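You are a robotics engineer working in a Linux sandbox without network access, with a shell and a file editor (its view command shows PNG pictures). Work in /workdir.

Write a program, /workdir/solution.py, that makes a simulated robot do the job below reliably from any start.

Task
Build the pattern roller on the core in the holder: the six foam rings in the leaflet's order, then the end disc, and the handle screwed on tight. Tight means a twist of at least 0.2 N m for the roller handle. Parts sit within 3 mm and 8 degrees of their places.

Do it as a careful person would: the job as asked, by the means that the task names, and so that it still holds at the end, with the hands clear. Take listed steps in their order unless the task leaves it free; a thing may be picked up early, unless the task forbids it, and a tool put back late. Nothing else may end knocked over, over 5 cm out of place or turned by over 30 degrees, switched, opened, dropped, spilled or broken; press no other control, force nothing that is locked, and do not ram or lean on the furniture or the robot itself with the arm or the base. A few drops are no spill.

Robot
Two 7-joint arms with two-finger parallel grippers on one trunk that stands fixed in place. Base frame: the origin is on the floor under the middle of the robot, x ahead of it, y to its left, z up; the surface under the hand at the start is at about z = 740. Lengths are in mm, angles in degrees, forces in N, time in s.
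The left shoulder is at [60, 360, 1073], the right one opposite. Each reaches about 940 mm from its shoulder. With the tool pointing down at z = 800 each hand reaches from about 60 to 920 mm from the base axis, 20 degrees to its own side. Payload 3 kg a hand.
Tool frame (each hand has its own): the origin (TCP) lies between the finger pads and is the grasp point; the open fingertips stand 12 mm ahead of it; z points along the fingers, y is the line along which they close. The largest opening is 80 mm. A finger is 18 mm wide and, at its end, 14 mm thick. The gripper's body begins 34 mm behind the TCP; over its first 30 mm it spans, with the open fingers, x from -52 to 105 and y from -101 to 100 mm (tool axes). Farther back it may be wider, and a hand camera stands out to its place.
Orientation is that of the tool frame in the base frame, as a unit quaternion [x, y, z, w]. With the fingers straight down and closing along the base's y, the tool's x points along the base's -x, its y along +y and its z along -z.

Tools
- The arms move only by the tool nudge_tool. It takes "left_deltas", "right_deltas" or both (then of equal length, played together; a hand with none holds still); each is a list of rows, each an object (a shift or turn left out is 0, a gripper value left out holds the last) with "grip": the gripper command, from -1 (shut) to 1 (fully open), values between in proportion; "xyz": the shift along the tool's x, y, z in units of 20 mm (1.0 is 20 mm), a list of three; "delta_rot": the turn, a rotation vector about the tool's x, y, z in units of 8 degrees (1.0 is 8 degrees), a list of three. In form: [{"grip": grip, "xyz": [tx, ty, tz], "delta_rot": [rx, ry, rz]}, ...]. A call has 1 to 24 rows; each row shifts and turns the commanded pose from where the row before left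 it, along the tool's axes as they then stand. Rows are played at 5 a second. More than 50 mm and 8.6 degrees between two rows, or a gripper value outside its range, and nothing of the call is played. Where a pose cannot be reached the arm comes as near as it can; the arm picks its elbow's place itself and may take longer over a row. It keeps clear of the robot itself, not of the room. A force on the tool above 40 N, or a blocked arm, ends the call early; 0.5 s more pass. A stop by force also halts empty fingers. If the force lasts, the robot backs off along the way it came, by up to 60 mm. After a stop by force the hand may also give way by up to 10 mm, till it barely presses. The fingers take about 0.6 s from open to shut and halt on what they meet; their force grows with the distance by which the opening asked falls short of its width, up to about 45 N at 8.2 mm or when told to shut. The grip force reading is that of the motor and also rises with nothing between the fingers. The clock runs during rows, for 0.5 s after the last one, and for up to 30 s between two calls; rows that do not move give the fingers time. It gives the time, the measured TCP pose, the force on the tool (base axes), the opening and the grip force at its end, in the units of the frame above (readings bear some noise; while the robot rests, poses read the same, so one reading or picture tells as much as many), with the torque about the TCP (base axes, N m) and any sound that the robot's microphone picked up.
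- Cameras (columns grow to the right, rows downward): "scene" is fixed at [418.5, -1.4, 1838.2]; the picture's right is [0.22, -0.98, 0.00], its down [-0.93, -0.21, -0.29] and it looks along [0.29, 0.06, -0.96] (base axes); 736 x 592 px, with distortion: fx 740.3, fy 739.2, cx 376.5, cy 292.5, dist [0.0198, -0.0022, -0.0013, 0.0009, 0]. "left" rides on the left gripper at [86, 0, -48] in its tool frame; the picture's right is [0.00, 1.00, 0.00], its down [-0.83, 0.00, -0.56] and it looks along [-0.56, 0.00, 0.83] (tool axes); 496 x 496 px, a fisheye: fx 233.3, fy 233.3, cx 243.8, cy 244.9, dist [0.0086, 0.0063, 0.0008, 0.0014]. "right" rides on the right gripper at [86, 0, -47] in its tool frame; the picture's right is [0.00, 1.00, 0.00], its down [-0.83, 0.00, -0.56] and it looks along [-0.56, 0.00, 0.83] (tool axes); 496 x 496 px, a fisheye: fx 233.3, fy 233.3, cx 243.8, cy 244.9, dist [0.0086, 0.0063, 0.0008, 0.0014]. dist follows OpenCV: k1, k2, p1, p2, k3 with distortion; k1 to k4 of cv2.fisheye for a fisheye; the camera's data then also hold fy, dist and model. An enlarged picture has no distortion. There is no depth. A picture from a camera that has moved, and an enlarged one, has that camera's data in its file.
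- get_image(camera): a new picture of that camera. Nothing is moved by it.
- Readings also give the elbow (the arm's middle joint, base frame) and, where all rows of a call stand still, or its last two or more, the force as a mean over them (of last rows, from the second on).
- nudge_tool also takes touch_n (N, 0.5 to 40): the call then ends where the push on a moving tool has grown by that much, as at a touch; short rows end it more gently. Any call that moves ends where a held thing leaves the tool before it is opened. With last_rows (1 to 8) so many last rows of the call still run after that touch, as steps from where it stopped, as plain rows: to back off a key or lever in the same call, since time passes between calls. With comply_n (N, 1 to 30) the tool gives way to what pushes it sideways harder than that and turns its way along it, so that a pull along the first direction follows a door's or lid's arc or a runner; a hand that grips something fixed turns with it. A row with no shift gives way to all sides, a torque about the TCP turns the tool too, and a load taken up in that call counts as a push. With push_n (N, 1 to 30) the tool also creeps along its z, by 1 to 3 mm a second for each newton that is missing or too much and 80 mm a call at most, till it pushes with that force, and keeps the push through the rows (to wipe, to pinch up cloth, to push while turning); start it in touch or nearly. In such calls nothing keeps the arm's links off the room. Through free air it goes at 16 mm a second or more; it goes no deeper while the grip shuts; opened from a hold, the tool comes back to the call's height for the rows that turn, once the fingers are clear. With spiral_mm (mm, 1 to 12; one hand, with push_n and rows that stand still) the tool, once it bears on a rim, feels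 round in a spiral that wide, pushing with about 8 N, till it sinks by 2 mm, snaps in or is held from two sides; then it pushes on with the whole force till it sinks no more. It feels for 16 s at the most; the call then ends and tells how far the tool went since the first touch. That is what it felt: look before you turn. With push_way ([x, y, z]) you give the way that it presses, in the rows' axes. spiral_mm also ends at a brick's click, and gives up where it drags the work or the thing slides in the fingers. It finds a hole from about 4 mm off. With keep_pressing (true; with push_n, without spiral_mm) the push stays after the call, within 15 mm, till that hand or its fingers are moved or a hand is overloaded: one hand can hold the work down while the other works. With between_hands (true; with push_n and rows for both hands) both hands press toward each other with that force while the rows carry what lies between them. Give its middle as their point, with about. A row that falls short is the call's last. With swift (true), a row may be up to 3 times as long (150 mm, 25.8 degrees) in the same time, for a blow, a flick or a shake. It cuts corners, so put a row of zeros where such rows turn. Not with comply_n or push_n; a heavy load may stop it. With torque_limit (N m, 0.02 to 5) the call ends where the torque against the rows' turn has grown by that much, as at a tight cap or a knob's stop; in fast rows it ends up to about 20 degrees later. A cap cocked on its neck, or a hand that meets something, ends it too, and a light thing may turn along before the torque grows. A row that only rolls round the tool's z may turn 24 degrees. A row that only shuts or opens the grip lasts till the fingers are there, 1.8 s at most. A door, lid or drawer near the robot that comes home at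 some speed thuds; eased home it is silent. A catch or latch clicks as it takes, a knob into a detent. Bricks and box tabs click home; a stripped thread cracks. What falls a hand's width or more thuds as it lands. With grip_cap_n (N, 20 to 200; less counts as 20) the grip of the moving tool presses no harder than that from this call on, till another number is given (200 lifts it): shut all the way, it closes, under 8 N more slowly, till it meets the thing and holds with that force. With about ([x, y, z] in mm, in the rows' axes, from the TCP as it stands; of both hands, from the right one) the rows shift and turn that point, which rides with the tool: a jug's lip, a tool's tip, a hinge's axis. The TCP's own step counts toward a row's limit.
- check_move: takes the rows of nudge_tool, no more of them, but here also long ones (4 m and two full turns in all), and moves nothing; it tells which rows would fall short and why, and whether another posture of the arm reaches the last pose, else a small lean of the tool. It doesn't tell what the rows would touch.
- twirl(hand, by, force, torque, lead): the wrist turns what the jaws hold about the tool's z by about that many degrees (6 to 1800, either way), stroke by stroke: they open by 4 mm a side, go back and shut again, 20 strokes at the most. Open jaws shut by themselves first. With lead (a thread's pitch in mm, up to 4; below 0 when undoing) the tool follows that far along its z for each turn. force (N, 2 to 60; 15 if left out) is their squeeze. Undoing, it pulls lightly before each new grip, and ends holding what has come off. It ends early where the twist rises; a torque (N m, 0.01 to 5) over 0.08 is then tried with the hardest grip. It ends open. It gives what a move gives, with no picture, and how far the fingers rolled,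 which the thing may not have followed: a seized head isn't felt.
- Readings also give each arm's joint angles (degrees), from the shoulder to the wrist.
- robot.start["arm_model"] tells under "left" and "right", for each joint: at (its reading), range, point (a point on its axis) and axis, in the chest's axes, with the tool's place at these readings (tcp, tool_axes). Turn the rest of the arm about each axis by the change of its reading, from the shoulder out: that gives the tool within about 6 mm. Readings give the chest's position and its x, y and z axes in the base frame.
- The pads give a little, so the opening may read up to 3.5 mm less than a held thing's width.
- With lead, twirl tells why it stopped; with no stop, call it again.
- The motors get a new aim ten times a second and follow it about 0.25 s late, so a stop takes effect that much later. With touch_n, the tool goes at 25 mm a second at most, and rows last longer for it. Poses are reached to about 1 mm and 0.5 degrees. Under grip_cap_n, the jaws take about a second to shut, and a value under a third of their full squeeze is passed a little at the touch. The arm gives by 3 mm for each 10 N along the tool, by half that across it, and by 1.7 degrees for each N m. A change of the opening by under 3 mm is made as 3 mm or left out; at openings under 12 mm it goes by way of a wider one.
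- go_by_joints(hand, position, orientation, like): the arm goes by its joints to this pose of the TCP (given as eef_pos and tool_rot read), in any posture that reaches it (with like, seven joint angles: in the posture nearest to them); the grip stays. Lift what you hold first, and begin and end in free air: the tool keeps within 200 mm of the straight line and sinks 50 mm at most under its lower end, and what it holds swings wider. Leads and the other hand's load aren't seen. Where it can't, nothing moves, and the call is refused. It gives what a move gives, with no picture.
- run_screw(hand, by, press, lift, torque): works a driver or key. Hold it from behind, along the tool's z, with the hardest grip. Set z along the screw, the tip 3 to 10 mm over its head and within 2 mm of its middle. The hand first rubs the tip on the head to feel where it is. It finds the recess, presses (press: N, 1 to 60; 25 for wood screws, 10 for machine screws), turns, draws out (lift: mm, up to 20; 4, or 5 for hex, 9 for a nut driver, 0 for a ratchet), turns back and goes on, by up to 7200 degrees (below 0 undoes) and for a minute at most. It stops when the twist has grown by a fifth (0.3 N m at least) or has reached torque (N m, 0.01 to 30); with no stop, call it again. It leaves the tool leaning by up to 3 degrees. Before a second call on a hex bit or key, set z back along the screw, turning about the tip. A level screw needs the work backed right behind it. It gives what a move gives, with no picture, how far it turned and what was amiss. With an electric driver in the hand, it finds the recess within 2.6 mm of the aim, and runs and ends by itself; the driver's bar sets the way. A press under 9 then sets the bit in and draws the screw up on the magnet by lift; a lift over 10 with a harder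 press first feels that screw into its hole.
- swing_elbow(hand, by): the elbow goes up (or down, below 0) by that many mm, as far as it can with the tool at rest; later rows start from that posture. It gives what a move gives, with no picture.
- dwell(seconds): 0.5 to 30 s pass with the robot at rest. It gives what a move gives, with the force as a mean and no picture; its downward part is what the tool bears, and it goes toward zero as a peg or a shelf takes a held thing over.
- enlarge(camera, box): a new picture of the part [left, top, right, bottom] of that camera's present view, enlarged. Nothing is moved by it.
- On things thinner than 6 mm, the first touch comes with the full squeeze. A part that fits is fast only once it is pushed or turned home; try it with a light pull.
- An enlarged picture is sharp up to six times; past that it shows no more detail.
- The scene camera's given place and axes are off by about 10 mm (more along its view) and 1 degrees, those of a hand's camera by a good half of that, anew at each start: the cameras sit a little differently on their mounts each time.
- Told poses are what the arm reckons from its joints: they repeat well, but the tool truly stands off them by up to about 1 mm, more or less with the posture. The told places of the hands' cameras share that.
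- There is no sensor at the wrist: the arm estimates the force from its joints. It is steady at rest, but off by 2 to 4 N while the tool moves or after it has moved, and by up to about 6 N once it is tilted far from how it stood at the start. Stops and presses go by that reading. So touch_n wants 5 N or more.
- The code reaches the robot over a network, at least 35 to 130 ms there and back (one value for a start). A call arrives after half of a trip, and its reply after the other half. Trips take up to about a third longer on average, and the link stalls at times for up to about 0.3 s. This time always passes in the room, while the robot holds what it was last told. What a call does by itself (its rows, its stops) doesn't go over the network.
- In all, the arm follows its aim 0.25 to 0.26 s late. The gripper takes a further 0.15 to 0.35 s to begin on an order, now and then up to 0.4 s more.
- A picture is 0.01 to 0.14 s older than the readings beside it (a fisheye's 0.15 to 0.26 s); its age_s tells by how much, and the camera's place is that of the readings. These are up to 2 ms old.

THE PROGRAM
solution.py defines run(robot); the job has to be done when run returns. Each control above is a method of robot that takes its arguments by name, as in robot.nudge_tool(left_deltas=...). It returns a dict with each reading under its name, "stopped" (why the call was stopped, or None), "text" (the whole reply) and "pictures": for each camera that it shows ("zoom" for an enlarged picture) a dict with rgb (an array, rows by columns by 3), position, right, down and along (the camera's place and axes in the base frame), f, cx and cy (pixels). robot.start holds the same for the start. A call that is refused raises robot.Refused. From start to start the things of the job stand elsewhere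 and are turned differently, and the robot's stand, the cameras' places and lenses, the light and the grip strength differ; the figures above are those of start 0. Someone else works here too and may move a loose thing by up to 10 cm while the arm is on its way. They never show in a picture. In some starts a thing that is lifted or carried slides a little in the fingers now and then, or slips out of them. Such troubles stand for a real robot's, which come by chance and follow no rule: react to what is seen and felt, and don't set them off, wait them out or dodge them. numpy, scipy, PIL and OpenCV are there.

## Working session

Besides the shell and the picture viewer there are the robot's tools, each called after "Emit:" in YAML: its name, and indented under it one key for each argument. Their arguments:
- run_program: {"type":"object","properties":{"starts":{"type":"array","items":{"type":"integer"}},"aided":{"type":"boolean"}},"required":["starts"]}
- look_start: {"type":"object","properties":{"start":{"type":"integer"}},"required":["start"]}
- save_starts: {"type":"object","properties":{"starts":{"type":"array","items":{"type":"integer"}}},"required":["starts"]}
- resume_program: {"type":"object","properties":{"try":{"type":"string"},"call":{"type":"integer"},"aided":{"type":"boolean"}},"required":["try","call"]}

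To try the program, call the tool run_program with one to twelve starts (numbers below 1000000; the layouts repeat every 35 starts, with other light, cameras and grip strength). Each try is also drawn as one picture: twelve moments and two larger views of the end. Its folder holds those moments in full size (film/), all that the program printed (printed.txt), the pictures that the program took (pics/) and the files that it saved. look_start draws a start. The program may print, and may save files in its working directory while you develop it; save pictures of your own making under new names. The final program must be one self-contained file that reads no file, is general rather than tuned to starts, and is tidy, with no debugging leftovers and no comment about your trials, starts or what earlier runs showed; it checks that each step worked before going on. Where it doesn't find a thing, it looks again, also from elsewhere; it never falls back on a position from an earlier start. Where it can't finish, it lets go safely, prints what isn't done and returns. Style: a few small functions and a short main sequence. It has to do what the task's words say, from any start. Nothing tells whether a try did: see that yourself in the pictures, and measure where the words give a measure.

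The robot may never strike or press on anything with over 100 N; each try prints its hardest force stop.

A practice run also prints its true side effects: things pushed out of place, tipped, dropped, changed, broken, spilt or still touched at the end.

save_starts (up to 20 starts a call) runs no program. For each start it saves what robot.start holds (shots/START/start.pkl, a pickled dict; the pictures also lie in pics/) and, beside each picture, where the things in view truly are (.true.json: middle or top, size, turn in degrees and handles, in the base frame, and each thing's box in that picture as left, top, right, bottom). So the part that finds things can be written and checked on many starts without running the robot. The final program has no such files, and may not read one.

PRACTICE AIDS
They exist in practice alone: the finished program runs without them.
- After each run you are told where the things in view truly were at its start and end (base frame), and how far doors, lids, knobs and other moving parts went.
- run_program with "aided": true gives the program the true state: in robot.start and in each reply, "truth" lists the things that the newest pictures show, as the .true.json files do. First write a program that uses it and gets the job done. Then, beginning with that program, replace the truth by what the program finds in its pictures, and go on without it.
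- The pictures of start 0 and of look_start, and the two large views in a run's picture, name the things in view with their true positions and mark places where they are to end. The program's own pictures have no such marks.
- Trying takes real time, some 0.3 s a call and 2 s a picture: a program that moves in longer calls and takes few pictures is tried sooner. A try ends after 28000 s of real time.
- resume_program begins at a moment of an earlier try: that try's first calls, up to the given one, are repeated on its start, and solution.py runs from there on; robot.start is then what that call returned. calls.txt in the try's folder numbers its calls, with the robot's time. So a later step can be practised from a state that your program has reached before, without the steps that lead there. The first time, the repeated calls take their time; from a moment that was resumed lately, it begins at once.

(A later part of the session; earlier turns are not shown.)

```bash
cd /workdir && ls dev tmp | head -100 && cat dev/build.sh
```

```text
dev:
aid.py
base0.py
brief.sh
build.sh
fits.py
fk.py
h_drop.py
h_log.py
h_odd.py
h_peek.py
h_probe.py
h_tight.py
h_twist.py
m1.py
p1.py
posture.py
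quiet.txt
rec.py
sol.py
sol_v1.py
sol_v2.py
sol_v3.py
sol_v4.py
sol_v5.py
sol_v6.py
sol_v7.py
sol_v8.py
t_core.py
t_hard.py
t_hard2.py
t_hard3.py
t_hard4.py
t_hard5.py
t_pad.py
t_plan.py
t_ring.py
t_survey.py
tile.py
tmp
truth.py
v1.py
v2.py

tmp:
a.png
b.png
geo.py
layouts.pkl
m0.png
m18.png
m27.png
m9.png
mont.py
o1.txt
p.out
rays.pkl
sol_keep.py
t1.py
t10.py
t11.py
t12.py
t13.py
t14.py
t15.py
t16.py
t2.py
t3.py
t4.py
t5.py
t6.py
t7.py
t8.py
t9.py
#!/bin/bash
# build.sh [harness ...]: solution.py = dev/sol.py + harnesses
cd /workdir; cat dev/sol.py "$@" > solution.py; python3 -c "import ast;ast.parse(open('solution.py').read())"
```

```bash
cd /workdir && sed -n 1,470p dev/sol.py
```

```text
"""Builds the pattern roller: six foam rings and the end disc on the core, the handle screwed on.

The hand cameras find the core, and then each part in its turn. After every move they look again,
so a part that has slipped, fallen or been moved is simply taken up anew.

A pose is [x, y, z, yaw, pitch, roll] in the base frame (mm, degrees). Unturned, a part stands
as it will on the core, and a hand points down with its camera on the side toward the robot.
"""
import itertools
from collections import namedtuple

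import cv2
import numpy as np
from scipy import ndimage
from scipy.linalg import null_space
from scipy.sparse.csgraph import dijkstra
from scipy.spatial import ConvexHull
from scipy.spatial.distance import cdist
from scipy.spatial.transform import Rotation

TABLE, STUD_TOP, TRAVEL = 740., 957., 1080.
SHOULDER = {'left': np.array([60., 360, 1073]), 'right': np.array([60., -360, 1073])}
TIGHT = .4          # N m; the wrist's reading is rough, so this is well over the 0.2 needed
ROUNDS = 50         # of looking and handling, at the most
UP, RISE, TURN = np.eye(3)[2], np.eye(6)[2], np.eye(6)[3]
HOVER = 60 * RISE
TO_TOOL = np.diag([-1., 1, -1])
RANDOM = np.random.default_rng(0)


class Stuck(Exception):
    """The job cannot go on."""


# ---------------------------------------------------------------- geometry

def unit(vectors):
    return vectors / np.linalg.norm(vectors, axis=-1, keepdims=True)


def frame(poses):
    """The axes of each pose, as the columns of a matrix."""
    return Rotation.from_euler('ZYX', np.asarray(poses)[..., 3:], degrees=True).as_matrix()


def placed(points, poses):
    return points @ np.swapaxes(frame(poses), -1, -2) + poses[..., None, :3]


def at_height(pose, z):
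    return np.r_[pose[:2], z, pose[3:]]


def moved_with(hand, part, goal):
    """Where a hand that holds a part comes to be when the part goes to the goal."""
    offset = frame(goal) @ ((hand[:3] - part[:3]) @ frame(part))
    return np.concatenate([goal[..., :3] + offset, hand[3:] + goal[..., 3:] - part[3:]], axis=-1)


def change(start, end):
    """What leads from one pose to the other, with each angle the short way round."""
    way = end - start
    return np.concatenate([way[..., :3], (way[..., 3:] + 180) % 360 - 180], axis=-1)


def apart(start, end):
    return np.linalg.norm(change(start, end), axis=-1)


def steps_between(start, end, step):
    way = change(start, end)
    count = max(np.linalg.norm(way[:3]) / step, np.linalg.norm(way[3:]) / 6)
    return np.linspace(start, start + way, 2 + int(count))[1:]


def bearing(vector):
    return np.degrees(np.arctan2(vector[1], vector[0]))


def box(xs, ys, zs):
    return np.array(list(itertools.product(xs, ys, zs)), float)


def prism(sides, radius, *heights):
    angles = (np.arange(sides) + .5) * 2 * np.pi / sides
    return np.array([(radius * np.cos(a), radius * np.sin(a), z) for a in angles for z in heights])


def balls(radius, corner, *edges):
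    """Rows of [x, y, z, radius] that fill what the edges span from the corner."""
    points = np.array([corner], float)
    for edge in np.array(edges, float):
        shares = np.linspace(0, 1, 2 + int(np.linalg.norm(edge) / radius))
        points = (points[:, None] + shares[:, None] * edge).reshape(-1, 3)
    return np.c_[points, np.full(len(points), radius)]


def placed_balls(body, pose):
    return np.c_[placed(body[:, :3], pose), body[:, 3]]


# ---------------------------------------------------------------- the things

# A colour is the logarithm of red, green and blue, less their mean.
COLOURS = {'teal': (-.21, .11, .11), 'pale': (.02, .01, -.03), 'wood': (.26, .05, -.3),
           'red': (.69, -.33, -.36), 'orange': (.65, -.04, -.6), 'yellow': (.48, .32, -.78),
           'green': (-.23, .4, -.16), 'blue': (-.44, -.04, .5), 'purple': (.02, -.32, .31)}
DARK = np.full(3, -1 / 3)

# A shape is a list of convex solids: their corners, and how they stand out from what lies around.
# A part is gripped that far over its middle, let go at one height and seated at the other.
# The slack is how far short of that it may stop when let go, at the first try and at the last.
Part = namedtuple('Part', 'name colour shape width gap height grip release seat slack')


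def tint(colour):
    return unit(np.subtract(COLOURS[colour], COLOURS['teal']))


def holed_part(name, colour, radius, height, seat, slack):
    top, hole, width = height / 2, DARK - tint(colour) / 2, 2 * radius + 1
    shape = [(prism(24, radius, -top, top), tint(colour)),
             (prism(4, 13.1, top), hole), (prism(4, 12, top - 1), hole)]
    return Part(name, colour, shape, width, width + 20, height, 0, max(seat, 927), seat, slack)


LEAFLET_ORDER = ('red', 'orange', 'yellow', 'green', 'blue', 'purple')
RINGS = [holed_part(f'{colour} ring', colour, 24.3, 18, 837 + 18 * level, (12, 16))
         for level, colour in enumerate(LEAFLET_ORDER)]
DISC = holed_part('end disc', 'wood', 23.3, 10, 941, (1.5, 9))
HEXAGON = [(np.vstack([prism(6, 15, -33, 33), prism(6, 13, -35, 35)]), tint('wood'))]
HANDLE = Part('handle', 'wood', HEXAGON, 28, 48, 70, 22, 986, 981, (2.5, 2.5))
PARTS = [*RINGS, DISC, HANDLE]
PLATE = [(box((-40, 40), (-55, 55), (0, 7)), tint('wood'))]
SHAFT = [(box((-8, 8), (-8, 8), (140, 201)), tint('wood'))]
PADS = [(np.vstack([box((-9, 9), (40.3 * side, 48.8 * side), (4.9, -8.8)),
                    box((-5.5, 5.5), (40.3 * side, 48.8 * side), (-11.8,))]), DARK)
        for side in (-1, 1)]

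# The arm is made of rounded boxes: their middle, their half sizes, and a radius added all round.
HAND = np.array([(0, 0, 71, 12, 93, 29, 8), (36, 0, 62, 12, 12, 14, 4),
                 (-92, 0, 65, 14, 16, 16, 3), (-50, 0, 92, 24, 10, 12, 6),
                 (0, 45, 130, 26, 33, 8, 12), (0, 0, 195, 0, 0, 58, 45)])
WRIST = np.array([(44, 0, 0, 44, 0, 0, 48), (0, -38, 0, 0, 38, 0, 48)])
FOREARM = np.array([(-130, -38, 0, 130, 38, 0, 48)])
LEAFLET = balls(14, (12, -198, 0), (130, 0, 256), (0, 396, 0))


def core_body(core, part):
    """Holder and core, with the rings that go on before the part."""
    return placed_balls(np.vstack([
        balls(8, (-33, -48, 0), (66, 0, 0), (0, 96, 0)), balls(33, (0, 0, 5), (0, 0, 35)),
        balls(27, (0, 0, 50), (0, 0, 26)), balls(10, (0, 0, 90), (0, 0, 104)),
        balls(5, (0, 0, 205), (0, 0, 8)),
        *[(0, 0, ring.seat - TABLE - 3, 33) for ring in RINGS if ring.seat < part.seat]]), core)


# ---------------------------------------------------------------- seeing

VIEW = 'right', 'down', 'along'
CELL = 4.
GRID = box(np.arange(150, 1250, CELL), np.arange(-850, 850, CELL), [TABLE]).reshape(275, -1, 3)


def project(picture, points):
    """The pixels at which the points show."""
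    local = (points - picture['position']) @ np.array([picture[name] for name in VIEW]).T
    off_axis = np.hypot(local[..., 0], local[..., 1]) + 1e-9
    angle = np.arctan2(off_axis, local[..., 2])
    if picture.get('model') == 'fisheye':
        bent = angle * np.polyval([*picture['dist'][::-1], 1], angle ** 2)
    else:
        bent = np.tan(np.minimum(angle, 1.5))
    focal = picture['f'], picture.get('fy', picture['f'])
    return local[..., :2] * (bent / off_axis)[..., None] * focal + (picture['cx'], picture['cy'])


def sample(picture, image, points):
    """What the image shows at a two-dimensional array of points in the room."""
    return cv2.remap(image, np.float32(project(picture, points)), None, cv2.INTER_LINEAR)


def logged(picture):
    return np.log(cv2.GaussianBlur(np.float32(picture['rgb']), (0, 0), .7) + 10)


def colour_maps(picture, points):
    """For each colour, which of the points show it."""
    seen = sample(picture, logged(picture), points)
    offsets = (seen - seen.mean(-1, keepdims=True))[..., None, :] - list(COLOURS.values())
    nearest = np.linalg.norm(offsets, axis=-1).argmin(-1)
    return {colour: nearest == index for index, colour in enumerate(COLOURS)}


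def outline(corners, eye, count=40):
    """Points around a convex solid as seen from the eye, and the directions into it."""
    rays = corners - eye
    middle = rays.mean(0)
    rim = corners[ConvexHull(rays @ null_space([middle]) / (rays @ middle)[:, None]).vertices]
    edges = np.roll(rim, -1, 0) - rim
    ends = np.r_[0, np.cumsum(np.linalg.norm(edges, axis=1))]
    steps = np.interp((np.arange(count) + .5) / count, ends / ends[-1], range(len(ends)))
    points = rim[steps.astype(int)] + steps[:, None] % 1 * edges[steps.astype(int)]
    normals = unit(np.cross(edges[steps.astype(int)], points - eye))
    return np.stack([points, normals * np.sign(normals @ middle)[:, None]])


def fit(picture, shape, pose, spread):
    """Searches around the pose for the one that lays the shape's outline on the picture's edges.

    Gives that pose and the share of the outline that the picture bears out.
    """
    image, scatter = logged(picture), np.diag(np.square(spread))
    tints = np.repeat([solid_tint for _, solid_tint in shape], 40, axis=0)
    pixel = np.linalg.norm(pose[:3] - picture['position']) / picture['f']
    for width in np.geomspace(max(*spread[:3], 3), 1.2 * pixel, 20):
        poses = np.vstack([pose, RANDOM.multivariate_normal(pose, scatter, 200)])
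        eye = (picture['position'] - pose[:3]) @ frame(pose)
        points, inward = np.hstack([outline(corners, eye) for corners, _ in shape])
        inner, outer = (sample(picture, image, placed(points + side * inward, poses))
                        for side in (width, -width))
        contrast = ((inner - outer) * tints).sum(-1)
        best = poses[np.argsort(np.arcsinh(10 * contrast).sum(1))[-25:]]
        pose, scatter = best.mean(0), .3 * scatter + np.cov(best.T)
    return pose, np.mean(contrast[0] > .06)


def blobs(picture, core):
    """Colour and place of every small thing that the picture shows on the table."""
    covered = np.zeros(picture['rgb'].shape[:2], np.float32)
    for corners in (box((-46, 46), (-61, 61), (0, 12)), prism(12, 36, 0, 215)):
        rim = cv2.convexHull(np.int32(project(picture, placed(corners, core))))
        cv2.fillConvexPoly(covered, rim, 1)
    points = GRID + 10 * UP
    maps, clear = colour_maps(picture, points), sample(picture, covered, points) < .5
    for colour in ('wood', *LEAFLET_ORDER):
        labels, count = ndimage.label(ndimage.uniform_filter(1. * (maps[colour] & clear), 6) > .5)
        for blob in (labels == label for label in range(1, count + 1)):
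            if 300 < blob.sum() * CELL ** 2 < 7000:
                around = ndimage.binary_dilation(blob, iterations=8) & ~blob & clear
                if maps['teal'][around].mean() > .3:
                    yield colour, points[blob].mean(0)


def leaflet_pose(bare):
    """The leaflet's foot cuts a square notch, 420 mm wide, into the bare table."""
    offsets = box(*[np.arange(-70, 71) * CELL] * 2, [0])
    scores = []
    for yaw in range(0, 360, 2):
        back, side, _ = (offsets @ frame([0, 0, 0, yaw, 0, 0])).T
        inside, near = ((-rim < back) & (back < 150) & (abs(side) < 210 + rim) for rim in (0, 30))
        kernel = (near & ~inside) / np.sum(near & ~inside) - inside / np.sum(inside)
        match = cv2.filter2D(np.float32(bare), -1, kernel.reshape(141, 141),
                             borderType=cv2.BORDER_CONSTANT)
        scores.append((match.max(), *GRID.reshape(-1, 3)[match.argmax()], yaw, 0, 0))
    return np.array(max(scores)[1:])


def core_guess(pictures):
    """The spot over which the pictures show wood all the way up."""
    votes = sum(1 * colour_maps(picture, GRID + height * UP)['wood']
                for picture in pictures for height in range(0, 200, 20))
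    return np.r_[GRID.reshape(-1, 3)[ndimage.uniform_filter(1. * votes, 3).argmax()], 0, 0, 0]


# ---------------------------------------------------------------- the arms

Posture = namedtuple('Posture', 'reach joints wrist wrist_axes forearm_axes')
UPPER_ARM, LOWER_ARM, HAND_LENGTH, WRIST_OFFSET = 327, 393, 207, 88
LOOKOUTS = np.array([[450., 400, 1160, -40, -20, 0], [640, 330, 1120, -60, -5, 0],
                     [420, 240, 1150, 0, -12, 0], [560, 480, 1150, -110, -12, 0]])


def link_angles(to_wrist):
    """The shoulder's angle and the forearm's slope (rad), allowing for the elbow's offset."""
    span = np.linalg.norm(to_wrist, axis=1)
    drop = np.arcsin(-to_wrist[:, 2] / span)
    at_shoulder, at_wrist = (
        np.arccos(np.minimum(1, (span ** 2 + near ** 2 - far ** 2) / (2 * near * span)))
        for near, far in ((UPPER_ARM, LOWER_ARM), (LOWER_ARM, UPPER_ARM)))
    return drop - at_shoulder + 1.32, drop + at_wrist + .21


def axes_of(x, y):
    return np.stack([x, unit(y), np.cross(x, unit(y))], axis=-1)


def posture(side, poses):
    """How the arm stands at each of the hand poses when its elbow is up.

    The reach is what is left of the arm's length or of a joint's range, whichever is less.
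    """
    shoulder, hand, outward = SHOULDER[side], frame(poses), np.sign(SHOULDER[side][1])
    wrist = top = poses[:, :3] + HAND_LENGTH * hand[..., 2]
    for share in (1, .5, .5, .5, .5, .5):
        to_wrist = wrist - shoulder
        level, (upper, slope) = unit(to_wrist * [1, 1, 0]), link_angles(to_wrist)
        forearm = level * np.cos(slope)[:, None] - UP * np.sin(slope)[:, None]
        hinge = np.cross(hand[..., 2], forearm)
        ahead = np.cross(unit(hinge), hand[..., 2])
        wrist = wrist + share * (top - WRIST_OFFSET * ahead - wrist)
    span, across = np.linalg.norm(to_wrist, axis=1), np.cross(level, hinge)[:, 2]
    roll = np.arctan2(-hinge[:, 2] / np.cos(slope), across) * outward
    bend = np.arccos(-np.sum(forearm * hand[..., 2], axis=1))
    twist = (225 - bearing(np.einsum('ni,nij->jn', ahead, hand)) * outward) % 360 - 225
    between = np.degrees([upper, 0 * upper, slope - upper + np.pi / 2, roll, bend])
    joints = np.c_[-bearing(level.T) * outward, between.T, twist]
    reach = np.min([717 - span, span - 330, twist + 203, 113 - twist, 40 * across - 6], axis=0)
    return Posture(reach, joints, wrist, axes_of(ahead, hinge), axes_of(forearm, hinge))


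def rows_along(poses):
    """The rows that take the tool from the first pose through the others."""
    axes, shifts = frame(poses) @ TO_TOOL, np.diff(poses[:, :3], axis=0)
    turns = Rotation.from_matrix(axes[:-1].swapaxes(1, 2) @ axes[1:]).as_rotvec(degrees=True)
    return [{'xyz': list(shift @ tool / 20), 'delta_rot': list(turn / 8)}
            for shift, tool, turn in zip(shifts, axes, turns)]


class Arm:
    """One arm with its fingers and its camera."""

    def __init__(self, robot, side):
        self.robot, self.side, self.tried = robot, side, np.empty((0, 6))
        self.camera_shift, self.camera_turn = np.zeros(3), np.eye(3)
        self.note(robot.start)

    def note(self, reply):
        self.stopped, self.gap = reply['stopped'], reply[f'{self.side}_finger_gap']
        self.squeeze = reply[f'{self.side}_gripper_force']
        axes = Rotation.from_quat(reply[f'{self.side}_tool_rot']).as_matrix() @ TO_TOOL
        angles = Rotation.from_matrix(axes).as_euler('ZYX', degrees=True)
        self.pose = np.r_[reply[f'{self.side}_eef_pos'], angles]

    def nudge(self, rows, **options):
        self.note(self.robot.nudge_tool(**{f'{self.side}_deltas': rows}, **options))

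    def move(self, *poses, step=45, **options):
        """Goes straight from pose to pose, and tells whether it got there."""
        way = [self.pose]
        for pose in (*poses, poses[-1]):
            way.extend(steps_between(way[-1], pose, step))
        for first in range(0, len(way) - 1, 20):
            leg = np.array(way[first:first + 21])
            self.nudge(rows_along(leg), **options)
            if self.stopped or apart(self.pose, leg[-1]) > 15:
                return False
        return True

    def feel(self, *poses, force=8):
        """Goes slowly along the poses or to a touch, and tells whether it came near the last."""
        self.move(*poses, step=20, touch_n=force)
        return np.linalg.norm((self.pose - poses[-1])[:3]) < 3.5

    def probe(self, start, depth):
        """Goes to the start and from there gently down to a touch."""
        self.move(at_height(self.pose, start[2]), start)
        self.move(start, start - depth * RISE, step=2, touch_n=10)

    def high_over(self, pose):
        """The pose lifted above all things, and drawn in where that is out of reach."""
        pose = at_height(pose, max(pose[2], TRAVEL))
        for _ in range(12):
            if posture(self.side, pose[None]).reach < 4 and pose[0] > 550:
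                pose[:2] += 5 * unit(SHOULDER[self.side][:2] - pose[:2])
        return pose

    def swing(self, pose, may_detour=True):
        """Goes by the joints, to a posture with the elbow up and so well away from the room."""
        turn = Rotation.from_matrix(frame(pose) @ TO_TOOL).as_quat()
        try:
            self.note(self.robot.go_by_joints(
                hand=self.side, position=list(pose[:3]), orientation=list(turn),
                like=list(posture(self.side, pose[None]).joints[0])))
        except self.robot.Refused:
            return may_detour and self.swing(self.lookout(), False) and self.swing(pose, False)
        return not self.stopped

    def travel(self, pose):
        """Goes up, across above all things and down again, and tells whether it got there."""
        leaving, arriving = (at_height(p, max(p[2], 940)) for p in (self.pose, pose))
        return (self.move(leaving, self.high_over(leaving)) and self.swing(self.high_over(pose))
                and self.feel(arriving, pose))

    def lookout(self, number=0):
        mirror = np.sign(SHOULDER[self.side][1])
        return LOOKOUTS[number] * [1, mirror, 1, mirror, 1, 1]

    def go_to_lookout(self, number=0):
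        pose = self.lookout(number)
        if apart(self.pose, pose) > 15 and not any(self.travel(pose) for _ in range(3)):
            raise Stuck(f'the {self.side} arm is blocked')
        if self.gap < 78:
            self.jaws(80)

    def jaws(self, gap):
        self.nudge([{'grip': gap / 40 - 1}])

    def holds(self, part):
        return min(abs(self.gap - part.width), abs(self.gap - part.height)) < 7

    def look(self, point=None, radius=0):
        """The camera's whole picture, or an enlarged one of what lies around a point."""
        picture = self.corrected(self.robot.get_image(camera=self.side)['pictures'][self.side])
        if point is None:
            return picture
        half = 1.1 * picture['f'] * radius / np.linalg.norm(point[:3] - picture['position'])
        half, middle = np.clip(half, 30, 150), project(picture, point[:3])
        middle = np.clip(middle, half, picture['rgb'].shape[0] - 1 - half)
        area = [int(edge) for edge in (*middle - half, *middle + half)]
        return self.corrected(self.robot.enlarge(camera=self.side, box=area)['pictures']['zoom'])

    def corrected(self, picture):
        tcp, axes = self.pose[:3], frame(self.pose)
        turn = axes @ self.camera_turn @ axes.T
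        position = tcp + turn @ (picture['position'] - tcp - axes @ self.camera_shift)
        return dict(picture, position=position, **{name: turn @ picture[name] for name in VIEW})

    def calibrate(self):
        """Finds how the camera truly sits from where it sees the open finger pads."""
        self.jaws(80)
        for number in range(len(LOOKOUTS)):
            seen, support = fit(self.look(), PADS, self.pose, (6, 6, 6, .7, 0, .7))
            if support > .85:
                self.camera_shift = (seen - self.pose)[:3] @ frame(self.pose)
                self.camera_turn = frame(seen).T @ frame(self.pose)
                return
            self.go_to_lookout(number)
        raise Stuck(f'the {self.side} camera does not show its fingers')

    def aim_camera(self, core):
        """Corrects the camera's tilt, which the pads hardly show, by where it sees the holder."""
        picture = self.look(core, 90)
        seen, support = fit(picture, PLATE, core, (12, 12, 0, 2, 0, 0))
        eye, tcp, axes = picture['position'], self.pose[:3], frame(self.pose)
        shown = eye + unit(seen[:3] - eye) * np.linalg.norm(core[:3] - eye)
        if support > .4:
            turn = Rotation.align_vectors((core[:3] - tcp) @ axes, (shown - tcp) @ axes)[0]
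            self.camera_turn = turn.as_matrix() @ self.camera_turn


# ---------------------------------------------------------------- finding things

GOOD, FAIR = .7, .6     # shares of an outline that a picture bears out
CAUGHT = 947.           # the height of a ring that has caught on top of the shaft
Scene = namedtuple('Scene', 'core part pose obstacles spots')


def stand_back(arms, lookout=0):
    for arm in arms:
        arm.go_to_lookout(lookout)


def nearest_arm(arms, pose):
    return min(arms, key=lambda arm: np.linalg.norm(pose[:3] - SHOULDER[arm.side]))


def best_fit(fits):
    return max(fits, key=lambda found: found[1], default=(None, 0))


def find_core(arms):
    for lookout in range(len(LOOKOUTS)):
        stand_back(arms, lookout)
        guess = core_guess([arm.look() for arm in arms])
        arm = nearest_arm(arms, guess)
        picture = arm.look(guess, 90)
        core, support = best_fit(fit(picture, PLATE, guess + yaw * TURN, (8, 8, 0, 25, 0, 0))
                                 for yaw in (-60, 0, 60))
        stand_back(arms)
```

```bash
cd /workdir && sed -n 470,920p dev/sol.py
```

```text
        stand_back(arms)
        if support > .45 and (core := measure_core(arm, core)) is not None:
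            return core
    raise Stuck('the core was not found')


def measure_core(arm, core):
    """Looks at the core from four sides, so that what the camera has wrong cancels out."""
    shifts, heading = [], bearing(core[:3] - SHOULDER[arm.side])
    for twist in np.array([90, 0, -90, -180]) * np.sign(SHOULDER[arm.side][1]):
        if arm.travel(np.r_[core[:2], 1020, heading + twist, 0, 0]):
            picture, across = arm.look(core[:3] + 150 * UP, 70), frame(arm.pose)[:, 1]
            plate, support = fit(picture, PLATE, core, (7, 7, 0, 3, 0, 0))
            shaft, _ = best_fit([(plate, .35), *(fit(picture, SHAFT, plate, (far, far, 0, 0, 0, 0))
                                                 for far in (1.5, 4))])
            if support > .45:
                shifts.append(np.r_[2 * across * (across @ (shaft - core)[:3]), (plate - core)[3:]])
    arm.go_to_lookout()
    return at_height(core + np.mean(shifts, axis=0), TABLE) if len(shifts) == 4 else None


def right_way_round(picture, pose):
    """Turns a lying handle's pose round if the end that faces the camera shows it to be wrong."""
    toward = unit(picture['position'] - pose[:3]) @ frame(pose)[:, 2]
    if abs(toward) < .3:
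        return pose
    circles = np.array([prism(12, radius, 35 * np.sign(toward)) for radius in (1.5, 8)])
    middle, around = np.median(sample(picture, logged(picture), placed(circles, pose)).mean(-1), 1)
    shows_hole = around - middle > .15
    return pose + 180 * TURN if shows_hole == (toward > 0) else pose


def sighted(picture, point, height):
    """Where the camera's line of sight to the point is that high over the table."""
    ray = picture['position'] - point[:3]
    return point[:3] + ray * (TABLE + height - point[2]) / ray[2]


def identify(picture, part, near):
    """The pose of the part that fits best to what shows near the given pose, and how well.

    A ring or disc that does not lie flat has fallen on its edge or on something. It is given
    as raised, and never as a good fit.
    """
    def attempt(shape, height, turn=0, pitch=0, spread=(8, 8, 0, 23, 0, 0)):
        start = np.r_[sighted(picture, near, height), near[3] + turn, pitch, 0]
        return fit(picture, shape, start, spread)

    upright = attempt(part.shape, part.height / 2)
    if upright[1] > GOOD:
        return upright
    if part is HANDLE:
        pose, support = best_fit(attempt(part.shape, 13, turn, -90) for turn in (0, -60, 60))
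        return best_fit([upright, (right_way_round(picture, pose), support)])
    if part is DISC and identify(picture, HANDLE, near)[1] > GOOD:
        return None, 0
    pose, support = attempt(part.shape[:1], part.height / 2 + 9, spread=(8, 8, 5, 0, 12, 12))
    return np.r_[sighted(picture, pose, part.height / 2 + 17), 0, 0, 0], min(support, GOOD - .05)


def free_spots(bare):
    """Places with bare table all around, those between the arms first."""
    clear = CELL * ndimage.distance_transform_edt(ndimage.uniform_filter(1. * bare, 6) > .5)
    spots = GRID[::14, ::14][clear[::14, ::14] > 85]
    return sorted(spots, key=lambda spot: np.hypot(spot[0] - 480, spot[1]))[:8]


def shows(picture, core, part, z):
    """Whether the part's colour shows at that height on the core, on both sides of the shaft."""
    place = np.r_[core[:2], z + part.grip, bearing(picture['position'] - core[:3]), 0, 0]
    aside = part.width / 2 - np.arange(8, 11)
    patch = box([.37 * part.width], [*aside, *-aside], range(-2, 3))
    return colour_maps(picture, placed(patch, place)[None])[part.colour].mean() > .6


def locate(part, sightings):
    """The best fit of the part to one of the blobs of its colour; near views count more."""
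    fits = [(*identify(arm.look(point, 70), part, np.r_[point, 0, 0, 0]),
             np.linalg.norm(point - arm.pose[:3]) / 2500)
            for arm, colour, point in sightings if colour == part.colour]
    return max(fits, key=lambda found: found[1] - found[2], default=(None, 0))[:2]


def loose_things(sightings, part, pose):
    """Balls around everything on the table but the part itself."""
    return [[*point[:2], TABLE + 3, 34 if colour == 'wood' else 28]
            for _, colour, point in sightings
            if colour != part.colour or np.linalg.norm(point[:2] - pose[:2]) > 45]


def survey(arms, core, in_place):
    """Notes which parts are in place, and finds the next one. Gives None if there is none left."""
    bare, others, fits = False, [], []
    for lookout in range(len(LOOKOUTS)):
        stand_back(arms, lookout)
        sightings = []
        if lookout == 0:
            in_place.clear()
        for arm in arms:
            picture, stack = arm.look(), arm.look(at_height(core, 920), 110)
            in_place.update(part.name for part in PARTS if shows(stack, core, part, part.seat))
            fits += [(at_height(core, CAUGHT), FAIR, ring) for ring in RINGS
                     if shows(stack, core, ring, CAUGHT)]
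            sightings += [(arm, *blob) for blob in blobs(picture, core)]
            bare = bare | colour_maps(picture, GRID)['teal']
        others += sightings
        part = next((part for part in PARTS if part.name not in in_place), HANDLE)
        fits.append((*locate(part, sightings), part))
        pose, support, _ = best_fit(found for found in fits if found[2] is part)
        if support > GOOD:
            break
        if len(in_place) == len(PARTS):
            return None
    if support < FAIR:
        raise Stuck(f'the {part.name} was not found')
    stand_back(arms)
    leaflet = placed_balls(LEAFLET, leaflet_pose(bare))
    return Scene(core, part, pose, np.vstack([leaflet, *loose_things(others, part, pose)]),
                 free_spots(bare))


# ---------------------------------------------------------------- planning

Plan = namedtuple('Plan', 'room action gap arm pick put')
LEANS = (0, -10, 10, -20, 20, -28, 30, 40, 48)
SWEEPS = (0, -10, 10, -20, 20, -30, 30)
ENOUGH = 8          # mm of room that a move should have


def clearance(boxes, origins, axes, obstacles):
    """For each placing of the rounded boxes, their distance from the obstacles and the table."""
    middles, halves, radii = boxes[:, :3], boxes[:, 3:6], boxes[:, 6]
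    local = np.float32((obstacles[:, :3] - origins[:, None]) @ axes).transpose(2, 0, 1).copy()
    beside = np.inf
    for middle, half, radius in zip(middles.tolist(), halves.tolist(), radii):
        outside = [np.maximum(abs(x - at) - size, 0) for x, at, size in zip(local, middle, half)]
        distances = np.sqrt(sum(x * x for x in outside)) - obstacles[:, 3]
        beside = np.minimum(beside, distances.min(1, initial=np.inf) - radius)
    lowest = origins[:, 2] + (axes[:, 2] @ middles.T - abs(axes[:, 2]) @ halves.T - radii).min(1)
    return np.where(lowest > TABLE + 1, beside, -np.inf)


def room(arm, poses, gap, obstacles):
    """How many mm the arm has to spare at each pose, as to its reach and to things in the way."""
    mirror = np.array([1, np.sign(SHOULDER[arm.side][1]), 1])
    reach, _, wrist, wrist_axes, forearm_axes = posture(arm.side, poses)
    from_other_hand = np.linalg.norm(poses[:, :2] - arm.lookout()[:2] * [1, -1], axis=1) - 260
    rooms = np.minimum(ENOUGH + reach, from_other_hand).clip(max=22)
    able = (reach > 0) & (from_other_hand > 0)
    if able.any():
        near = obstacles[cdist(obstacles[:, :2], poses[able, :2]).min(1) < 330]
        fingers = np.array([(0, side * (gap / 2 + 7), 11, 9, 7, 21, 0) for side in (-1, 1)])
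        for boxes, origins, axes in ((np.vstack([HAND, fingers]), poses[:, :3], frame(poses)),
                                     (WRIST, wrist, wrist_axes), (FOREARM, wrist, forearm_axes)):
            spare = clearance(boxes, origins[able], axes[able] * mirror, near)
            rooms[able] = np.minimum(rooms[able], spare)
    return np.where(able, rooms, -np.inf)


def best_room(arms, poses, gap, obstacles):
    return max(room(arm, poses, gap, obstacles).max() for arm in arms)


def hands_at(point, yaws, leans, rolls=(0,)):
    """Hand poses whose pads are at the point, or as much higher as keeps them off the table."""
    hands = np.array([(*point, *angles) for angles in box(yaws, leans, rolls)])
    axes = frame(hands)
    hands[:, 2] = np.maximum(hands[:, 2], TABLE + 1 + 9 * (abs(axes[:, 2, 0]) + axes[:, 2, 2]))
    hands[:, :3] += 3 * axes[..., 2]
    return hands


def any_grips(part, pose, askew):
    """Hand poses that take the part well enough to move it elsewhere on the table."""
    if not pose[4]:
        return hands_at(pose[:3] + part.grip * UP, np.arange(0, 360, 10) + askew, LEANS)
    yaws = pose[3] + np.array([askew, -askew, 180 + askew, 180 - askew])
    return np.vstack([hands_at(pose[:3] + along * frame(pose)[:, 2], yaws, LEANS)
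                      for along in (-part.grip, 0, part.grip)])


def good_grips(part, pose):
    """Hand poses from which the part can go on the core, or a lying handle be stood up."""
    if pose[4]:
        return hands_at(pose[:3] + part.grip * frame(pose)[:, 2], [pose[3]], (-20, -28))
    leans = [0] if part is HANDLE else LEANS
    return hands_at(pose[:3] + part.grip * UP, range(0, 360, 10), leans)


def touches(part, pose):
    """Hand poses with the tip of one wide open finger on the middle of the part's top."""
    top = pose[:3] + (part.height / 2 + 8) * UP
    hands = hands_at(top, range(0, 360, 5), range(-36, 61, 4), range(-24, 25, 8))
    to_finger = np.c_[44 * frame(hands)[..., 1], 0 * hands[:, 3:]]
    return np.vstack([hands + to_finger, hands - to_finger])


def drawbacks(arms, part, places, obstacles):
    """For each place, how much less room than at the best it leaves for a good grip."""
    rooms = [best_room(arms, good_grips(part, place), part.gap, obstacles) for place in places]
    rooms = np.clip(rooms, -30, None)
    return rooms.max(initial=-30) - rooms


def places_to_slide_to(arms, part, pose, obstacles):
    """Places on the roomiest way to where the part can be gripped, and what is then still to go."""
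    def leeway(place):
        return min(cdist([place[:3]], obstacles[:, :3])[0] - obstacles[:, 3]) - part.width / 2

    shifts = box(*[range(-120, 121, 20)] * 2, [0])
    places, here = pose + np.c_[shifts, 0 * shifts], len(shifts) // 2
    lengths, hands = cdist(shifts, shifts), touches(part, pose)[::11] - pose
    rooms = [best_room(arms, hands + place, 80, obstacles) if leeway(place) > 5 else -40
             for place in places]
    toil = np.where(lengths < 30, lengths * np.clip(ENOUGH - np.array(rooms), 1, 99), 0)
    ends = np.flatnonzero(drawbacks(arms, part, places, obstacles) < 12)
    to_go = 2 * np.sqrt(dijkstra(toil, indices=ends, min_only=True))
    useful = [index for index in np.flatnonzero(to_go < max(to_go[here], 1))
              if 0 < lengths[here, index] < 85 and min(leeway(pose) - 1, 5)
              < min(map(leeway, steps_between(pose, places[index], 15)))]
    return places[useful], to_go[useful] - to_go[useful].min(initial=np.inf)


def worth(arm, picks, rooms):
    """Room counts most, then a grip not yet tried, an upright hand, and little to turn."""
    as_it_stands = np.linalg.norm(change(arm.pose, picks)[..., 3:], axis=-1) < 6
    tries = np.sum(apart(arm.tried, picks[..., None, :]) < 25, axis=-1)
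    return (np.where(rooms < ENOUGH, 8 * (rooms - ENOUGH) - 25, rooms) + 6 * as_it_stands
            - 10 * tries - .15 * abs(picks[..., 4]) - .02 * abs(change(0, picks)[..., 3]))


def best_plan(arms, action, gap, pose, picks, at_pick, ways, at_put, costs=0):
    """The best of the picks, with the best of the ways that the part may go."""
    options = []
    for arm in arms if len(ways) else ():
        rooms = np.concatenate([room(arm, picks[first:first + 2000], gap, at_pick)
                                for first in range(0, len(picks), 2000)])
        values = worth(arm, picks, rooms) - RANDOM.random(len(picks))
        options += zip(values, itertools.repeat(arm), picks)
    best, best_value = Plan(-np.inf, *[None] * 5), -np.inf
    for value, arm, pick in sorted(options, key=lambda option: -option[0])[:300]:
        if value <= best_value + 3:
            break
        way_up = np.linspace(pick, at_height(pick, 940), 5)
        hands = moved_with(pick, pose, np.vstack(ways))
        rooms = room(arm, hands, gap, at_put).reshape(len(ways), -1).min(1)
        rooms = np.minimum(rooms, room(arm, way_up, gap, at_pick).min())
        puts = hands.reshape(len(ways), -1, 6)[:, -1]
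        values = worth(arm, pick, rooms) - .01 * abs(change(0, puts)[:, 3]) - costs
        if values.max() > best_value:
            index, best_value = values.argmax(), values.max()
            best = Plan(rooms[index], action, gap, arm, pick, puts[index])
    return best


def ways_down(goals):
    return [(goal + HOVER, goal) for goal in goals]


def moves(arms, scene):
    """Plans for the part's next move, the most useful first."""
    def on_table(height, *tilt):
        return [np.r_[spot[:2], height, yaw, tilt]
                for spot in scene.spots for yaw in range(0, 360, 30)]

    core, part, pose = scene[:3]
    picks, around = good_grips(part, pose), np.vstack([scene.obstacles, core_body(core, part)])
    goals, costs = on_table(pose[2], *pose[4:]), 0
    if pose[4]:
        ways = ways_down(on_table(TABLE + HANDLE.height / 2, 0, 0))
        yield best_plan(arms, move_over, part.gap, pose, picks, around, ways, around)
        costs = drawbacks(arms, part, goals, around)
    elif pose[2] > TABLE + part.height / 2 + 2:
        # A fallen part is taken off whatever it lies on, and let go so tilted that it tips flat.
        around = around[np.linalg.norm(around[:, :3] - pose[:3], axis=1) > 60]
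        goals = on_table(TABLE + part.height / 2 + 27, 25, 25)
    else:
        ways = ways_down(at_height(core, part.release) + yaw * TURN for yaw in range(0, 360, 90))
        yield best_plan(arms, put_on_core, part.gap, pose, picks, around, ways, scene.obstacles)
    for askew in (0, 25):
        picks, ways = any_grips(part, pose, askew), ways_down(goals)
        yield best_plan(arms, move_over, part.gap, pose, picks, around, ways, around, costs)
    if part is not HANDLE:
        goals, costs = places_to_slide_to(arms, part, pose, around)
        ways = [np.linspace(pose, goal + yaw * TURN, 5)[1:] for yaw in SWEEPS for goal in goals]
        costs = np.add.outer(.1 * np.abs(SWEEPS), costs).ravel()
        yield best_plan(arms, drag, 80, pose, touches(part, pose), around, ways, around, costs)


def choose(arms, scene):
    """The first move that has enough room, or else the one that has most."""
    best = Plan(-15, *[None] * 5)
    for plan in moves(arms, scene):
        if plan.room >= ENOUGH:
            return plan
        best = max(best, plan, key=lambda plan: plan.room)
    if best.action is None:
        raise Stuck(f'the {scene.part.name} cannot be reached')
    return best


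# ---------------------------------------------------------------- handling

def approach(arms, scene):
    """Goes over the part and plans anew from a close look. Gives the plan and whether it holds."""
    plan = choose(arms, scene)
    for _ in range(3):
        arm = plan.arm
        if not arm.travel(plan.pick + HOVER):
            break
        if scene.pose[2] == CAUGHT:
            return plan, True
        pose, support = identify(arm.look(scene.pose, 70), scene.part, scene.pose)
        if support < FAIR:
            pose, support = locate(scene.part, [(arm, *b) for b in blobs(arm.look(), scene.core)])
        if support < FAIR:
            break
        scene = scene._replace(pose=pose)
        plan = choose(arms, scene)
        if plan.arm is not arm:
            arm.go_to_lookout()
        elif apart(arm.pose, plan.pick + HOVER) < 25:
            return plan, True
    return plan, False


def take(part, plan):
    """Lowers the hand around the part, and tells whether it then holds it."""
    if not plan.arm.feel(plan.pick + HOVER, plan.pick):
        return False
    plan.arm.jaws(0)
    return plan.arm.holds(part)


def set_down(arm, part, *poses):
    """Lowers the part on to the table, at the first of the hand poses that the arm gets to."""
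    pose = next((pose for pose in poses if arm.holds(part) and arm.travel(pose + HOVER)), poses[-1])
    if arm.holds(part):
        arm.feel(at_height(arm.pose, pose[2] - 2))


def search_pattern(part):
    """Small shifts and twists, the smallest first."""
    steps = box(range(-3, 4), range(-3, 4), [0] if part is HANDLE else range(-2, 3))
    order = np.argsort(np.linalg.norm(steps * [1, 1, .9], axis=1))
    return [np.r_[2.1 * x, 2.1 * y, 0, 5 * twist, 0, 0] for x, y, twist in steps[order[:45]]]


def gauge(arm, put):
    """Touches the handle's rim on the stud, to learn how low the hand goes with the stud inside."""
    drop, across = STUD_TOP + HANDLE.height / 2 - HANDLE.release, frame(put)[:, 1]
    inward = across * np.sign(across @ (SHOULDER[arm.side] - put[:3]))
    arm.probe(put + np.r_[9 * inward + (drop + 14) * UP, 0, 0, 0], 24)
    return arm.pose[2] - drop


def thread_on(arm, part, put):
    """Feels for the way on to the core, and tells whether the part has gone on."""
    home, offsets = gauge(arm, put) if part is HANDLE else put[2], search_pattern(part)
    for offset, slack in zip(offsets, np.linspace(*part.slack, len(offsets))):
        start = at_height(put + offset, arm.pose[2] + 5)
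        arm.probe(start, start[2] - home + 6)
        if not arm.holds(part):
            break
        if arm.pose[2] < home + slack:
            return True
    return False


def put_on_core(part, plan):
    """Puts the part on the core, or back on the table if it will not go on."""
    arm = plan.arm
    if take(part, plan) and not (arm.travel(plan.put + HOVER) and thread_on(arm, part, plan.put)):
        set_down(arm, part, plan.pick)


def move_over(part, plan):
    """Carries the part to another place on the table."""
    if take(part, plan):
        set_down(plan.arm, part, plan.put, plan.pick)


def drag(part, plan):
    """Presses a fingertip on the part and slides it over the table."""
    arm = plan.arm
    arm.feel(plan.pick + HOVER, plan.pick - 10 * RISE)
    if abs(arm.pose[2] - plan.pick[2]) < 7:
        pressing = arm.pose - 3 * RISE
        arm.feel(pressing, at_height(plan.put, pressing[2]), force=25)


def assemble(arms, core, in_place):
    """Looks, and makes the next part's next move, until all are seen in their places."""
    for _ in range(ROUNDS):
        scene = survey(arms, core, in_place)
        if scene is None:
            return
        plan, ready = approach(arms, scene)
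        plan.arm.tried = np.vstack([plan.arm.tried, plan.pick])
        if ready:
            plan.arm.jaws(plan.gap)
            plan.action(scene.part, plan)
            plan.arm.jaws(plan.gap)
    raise Stuck(f'the {scene.part.name} would not go on')


def screw_tight(arms, core):
    """Turns the handle down its thread, until a fresh grip finds that it turns no further."""
    stand_back(arms)
    arm, turned = nearest_arm(arms, core), 0
    arm.jaws(HANDLE.gap)
    if any(arm.travel(np.r_[core[:2], HANDLE.seat + 28, 0, 0, 0]) for _ in range(3)):
        for _ in range(8):
            arm.feel(np.r_[core[:2], arm.pose[2:4], 0, 0])
            reply = arm.robot.twirl(hand=arm.side, by=1800, force=20, torque=TIGHT, lead=1.25)
            arm.note(reply)
            turned += reply['fingers rolled']
            hard = any(words in (arm.stopped or '') for words in ('rose to the torque', 'too hard'))
            if hard and reply['fingers rolled'] < 200 and turned > 1080:
                return
    raise Stuck('the handle does not get tight')


def give_up(arms, in_place, trouble):
    """Sets down whatever a hand still holds, lifts the hands clear and says what is left to do."""
    for arm in arms:
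        if arm.squeeze > 10 and arm.gap > 3:
            arm.feel(at_height(arm.pose, TABLE + 13))
            arm.jaws(80)
        arm.move(arm.high_over(arm.pose))
    steps = [f'putting on the {part.name}' for part in PARTS if part.name not in in_place]
    print(f'Stopped: {trouble}. Not done: {", ".join([*steps, "tightening the handle"])}.')


def run(robot):
    arms, in_place = [Arm(robot, side) for side in SHOULDER], set()
    try:
        for arm in arms:
            arm.calibrate()
        core = find_core(arms)
        for arm in arms:
            arm.aim_camera(core)
        assemble(arms, core, in_place)
        screw_tight(arms, core)
        stand_back(arms)
    except (Stuck, robot.Refused) as trouble:
        give_up(arms, in_place, trouble)
```

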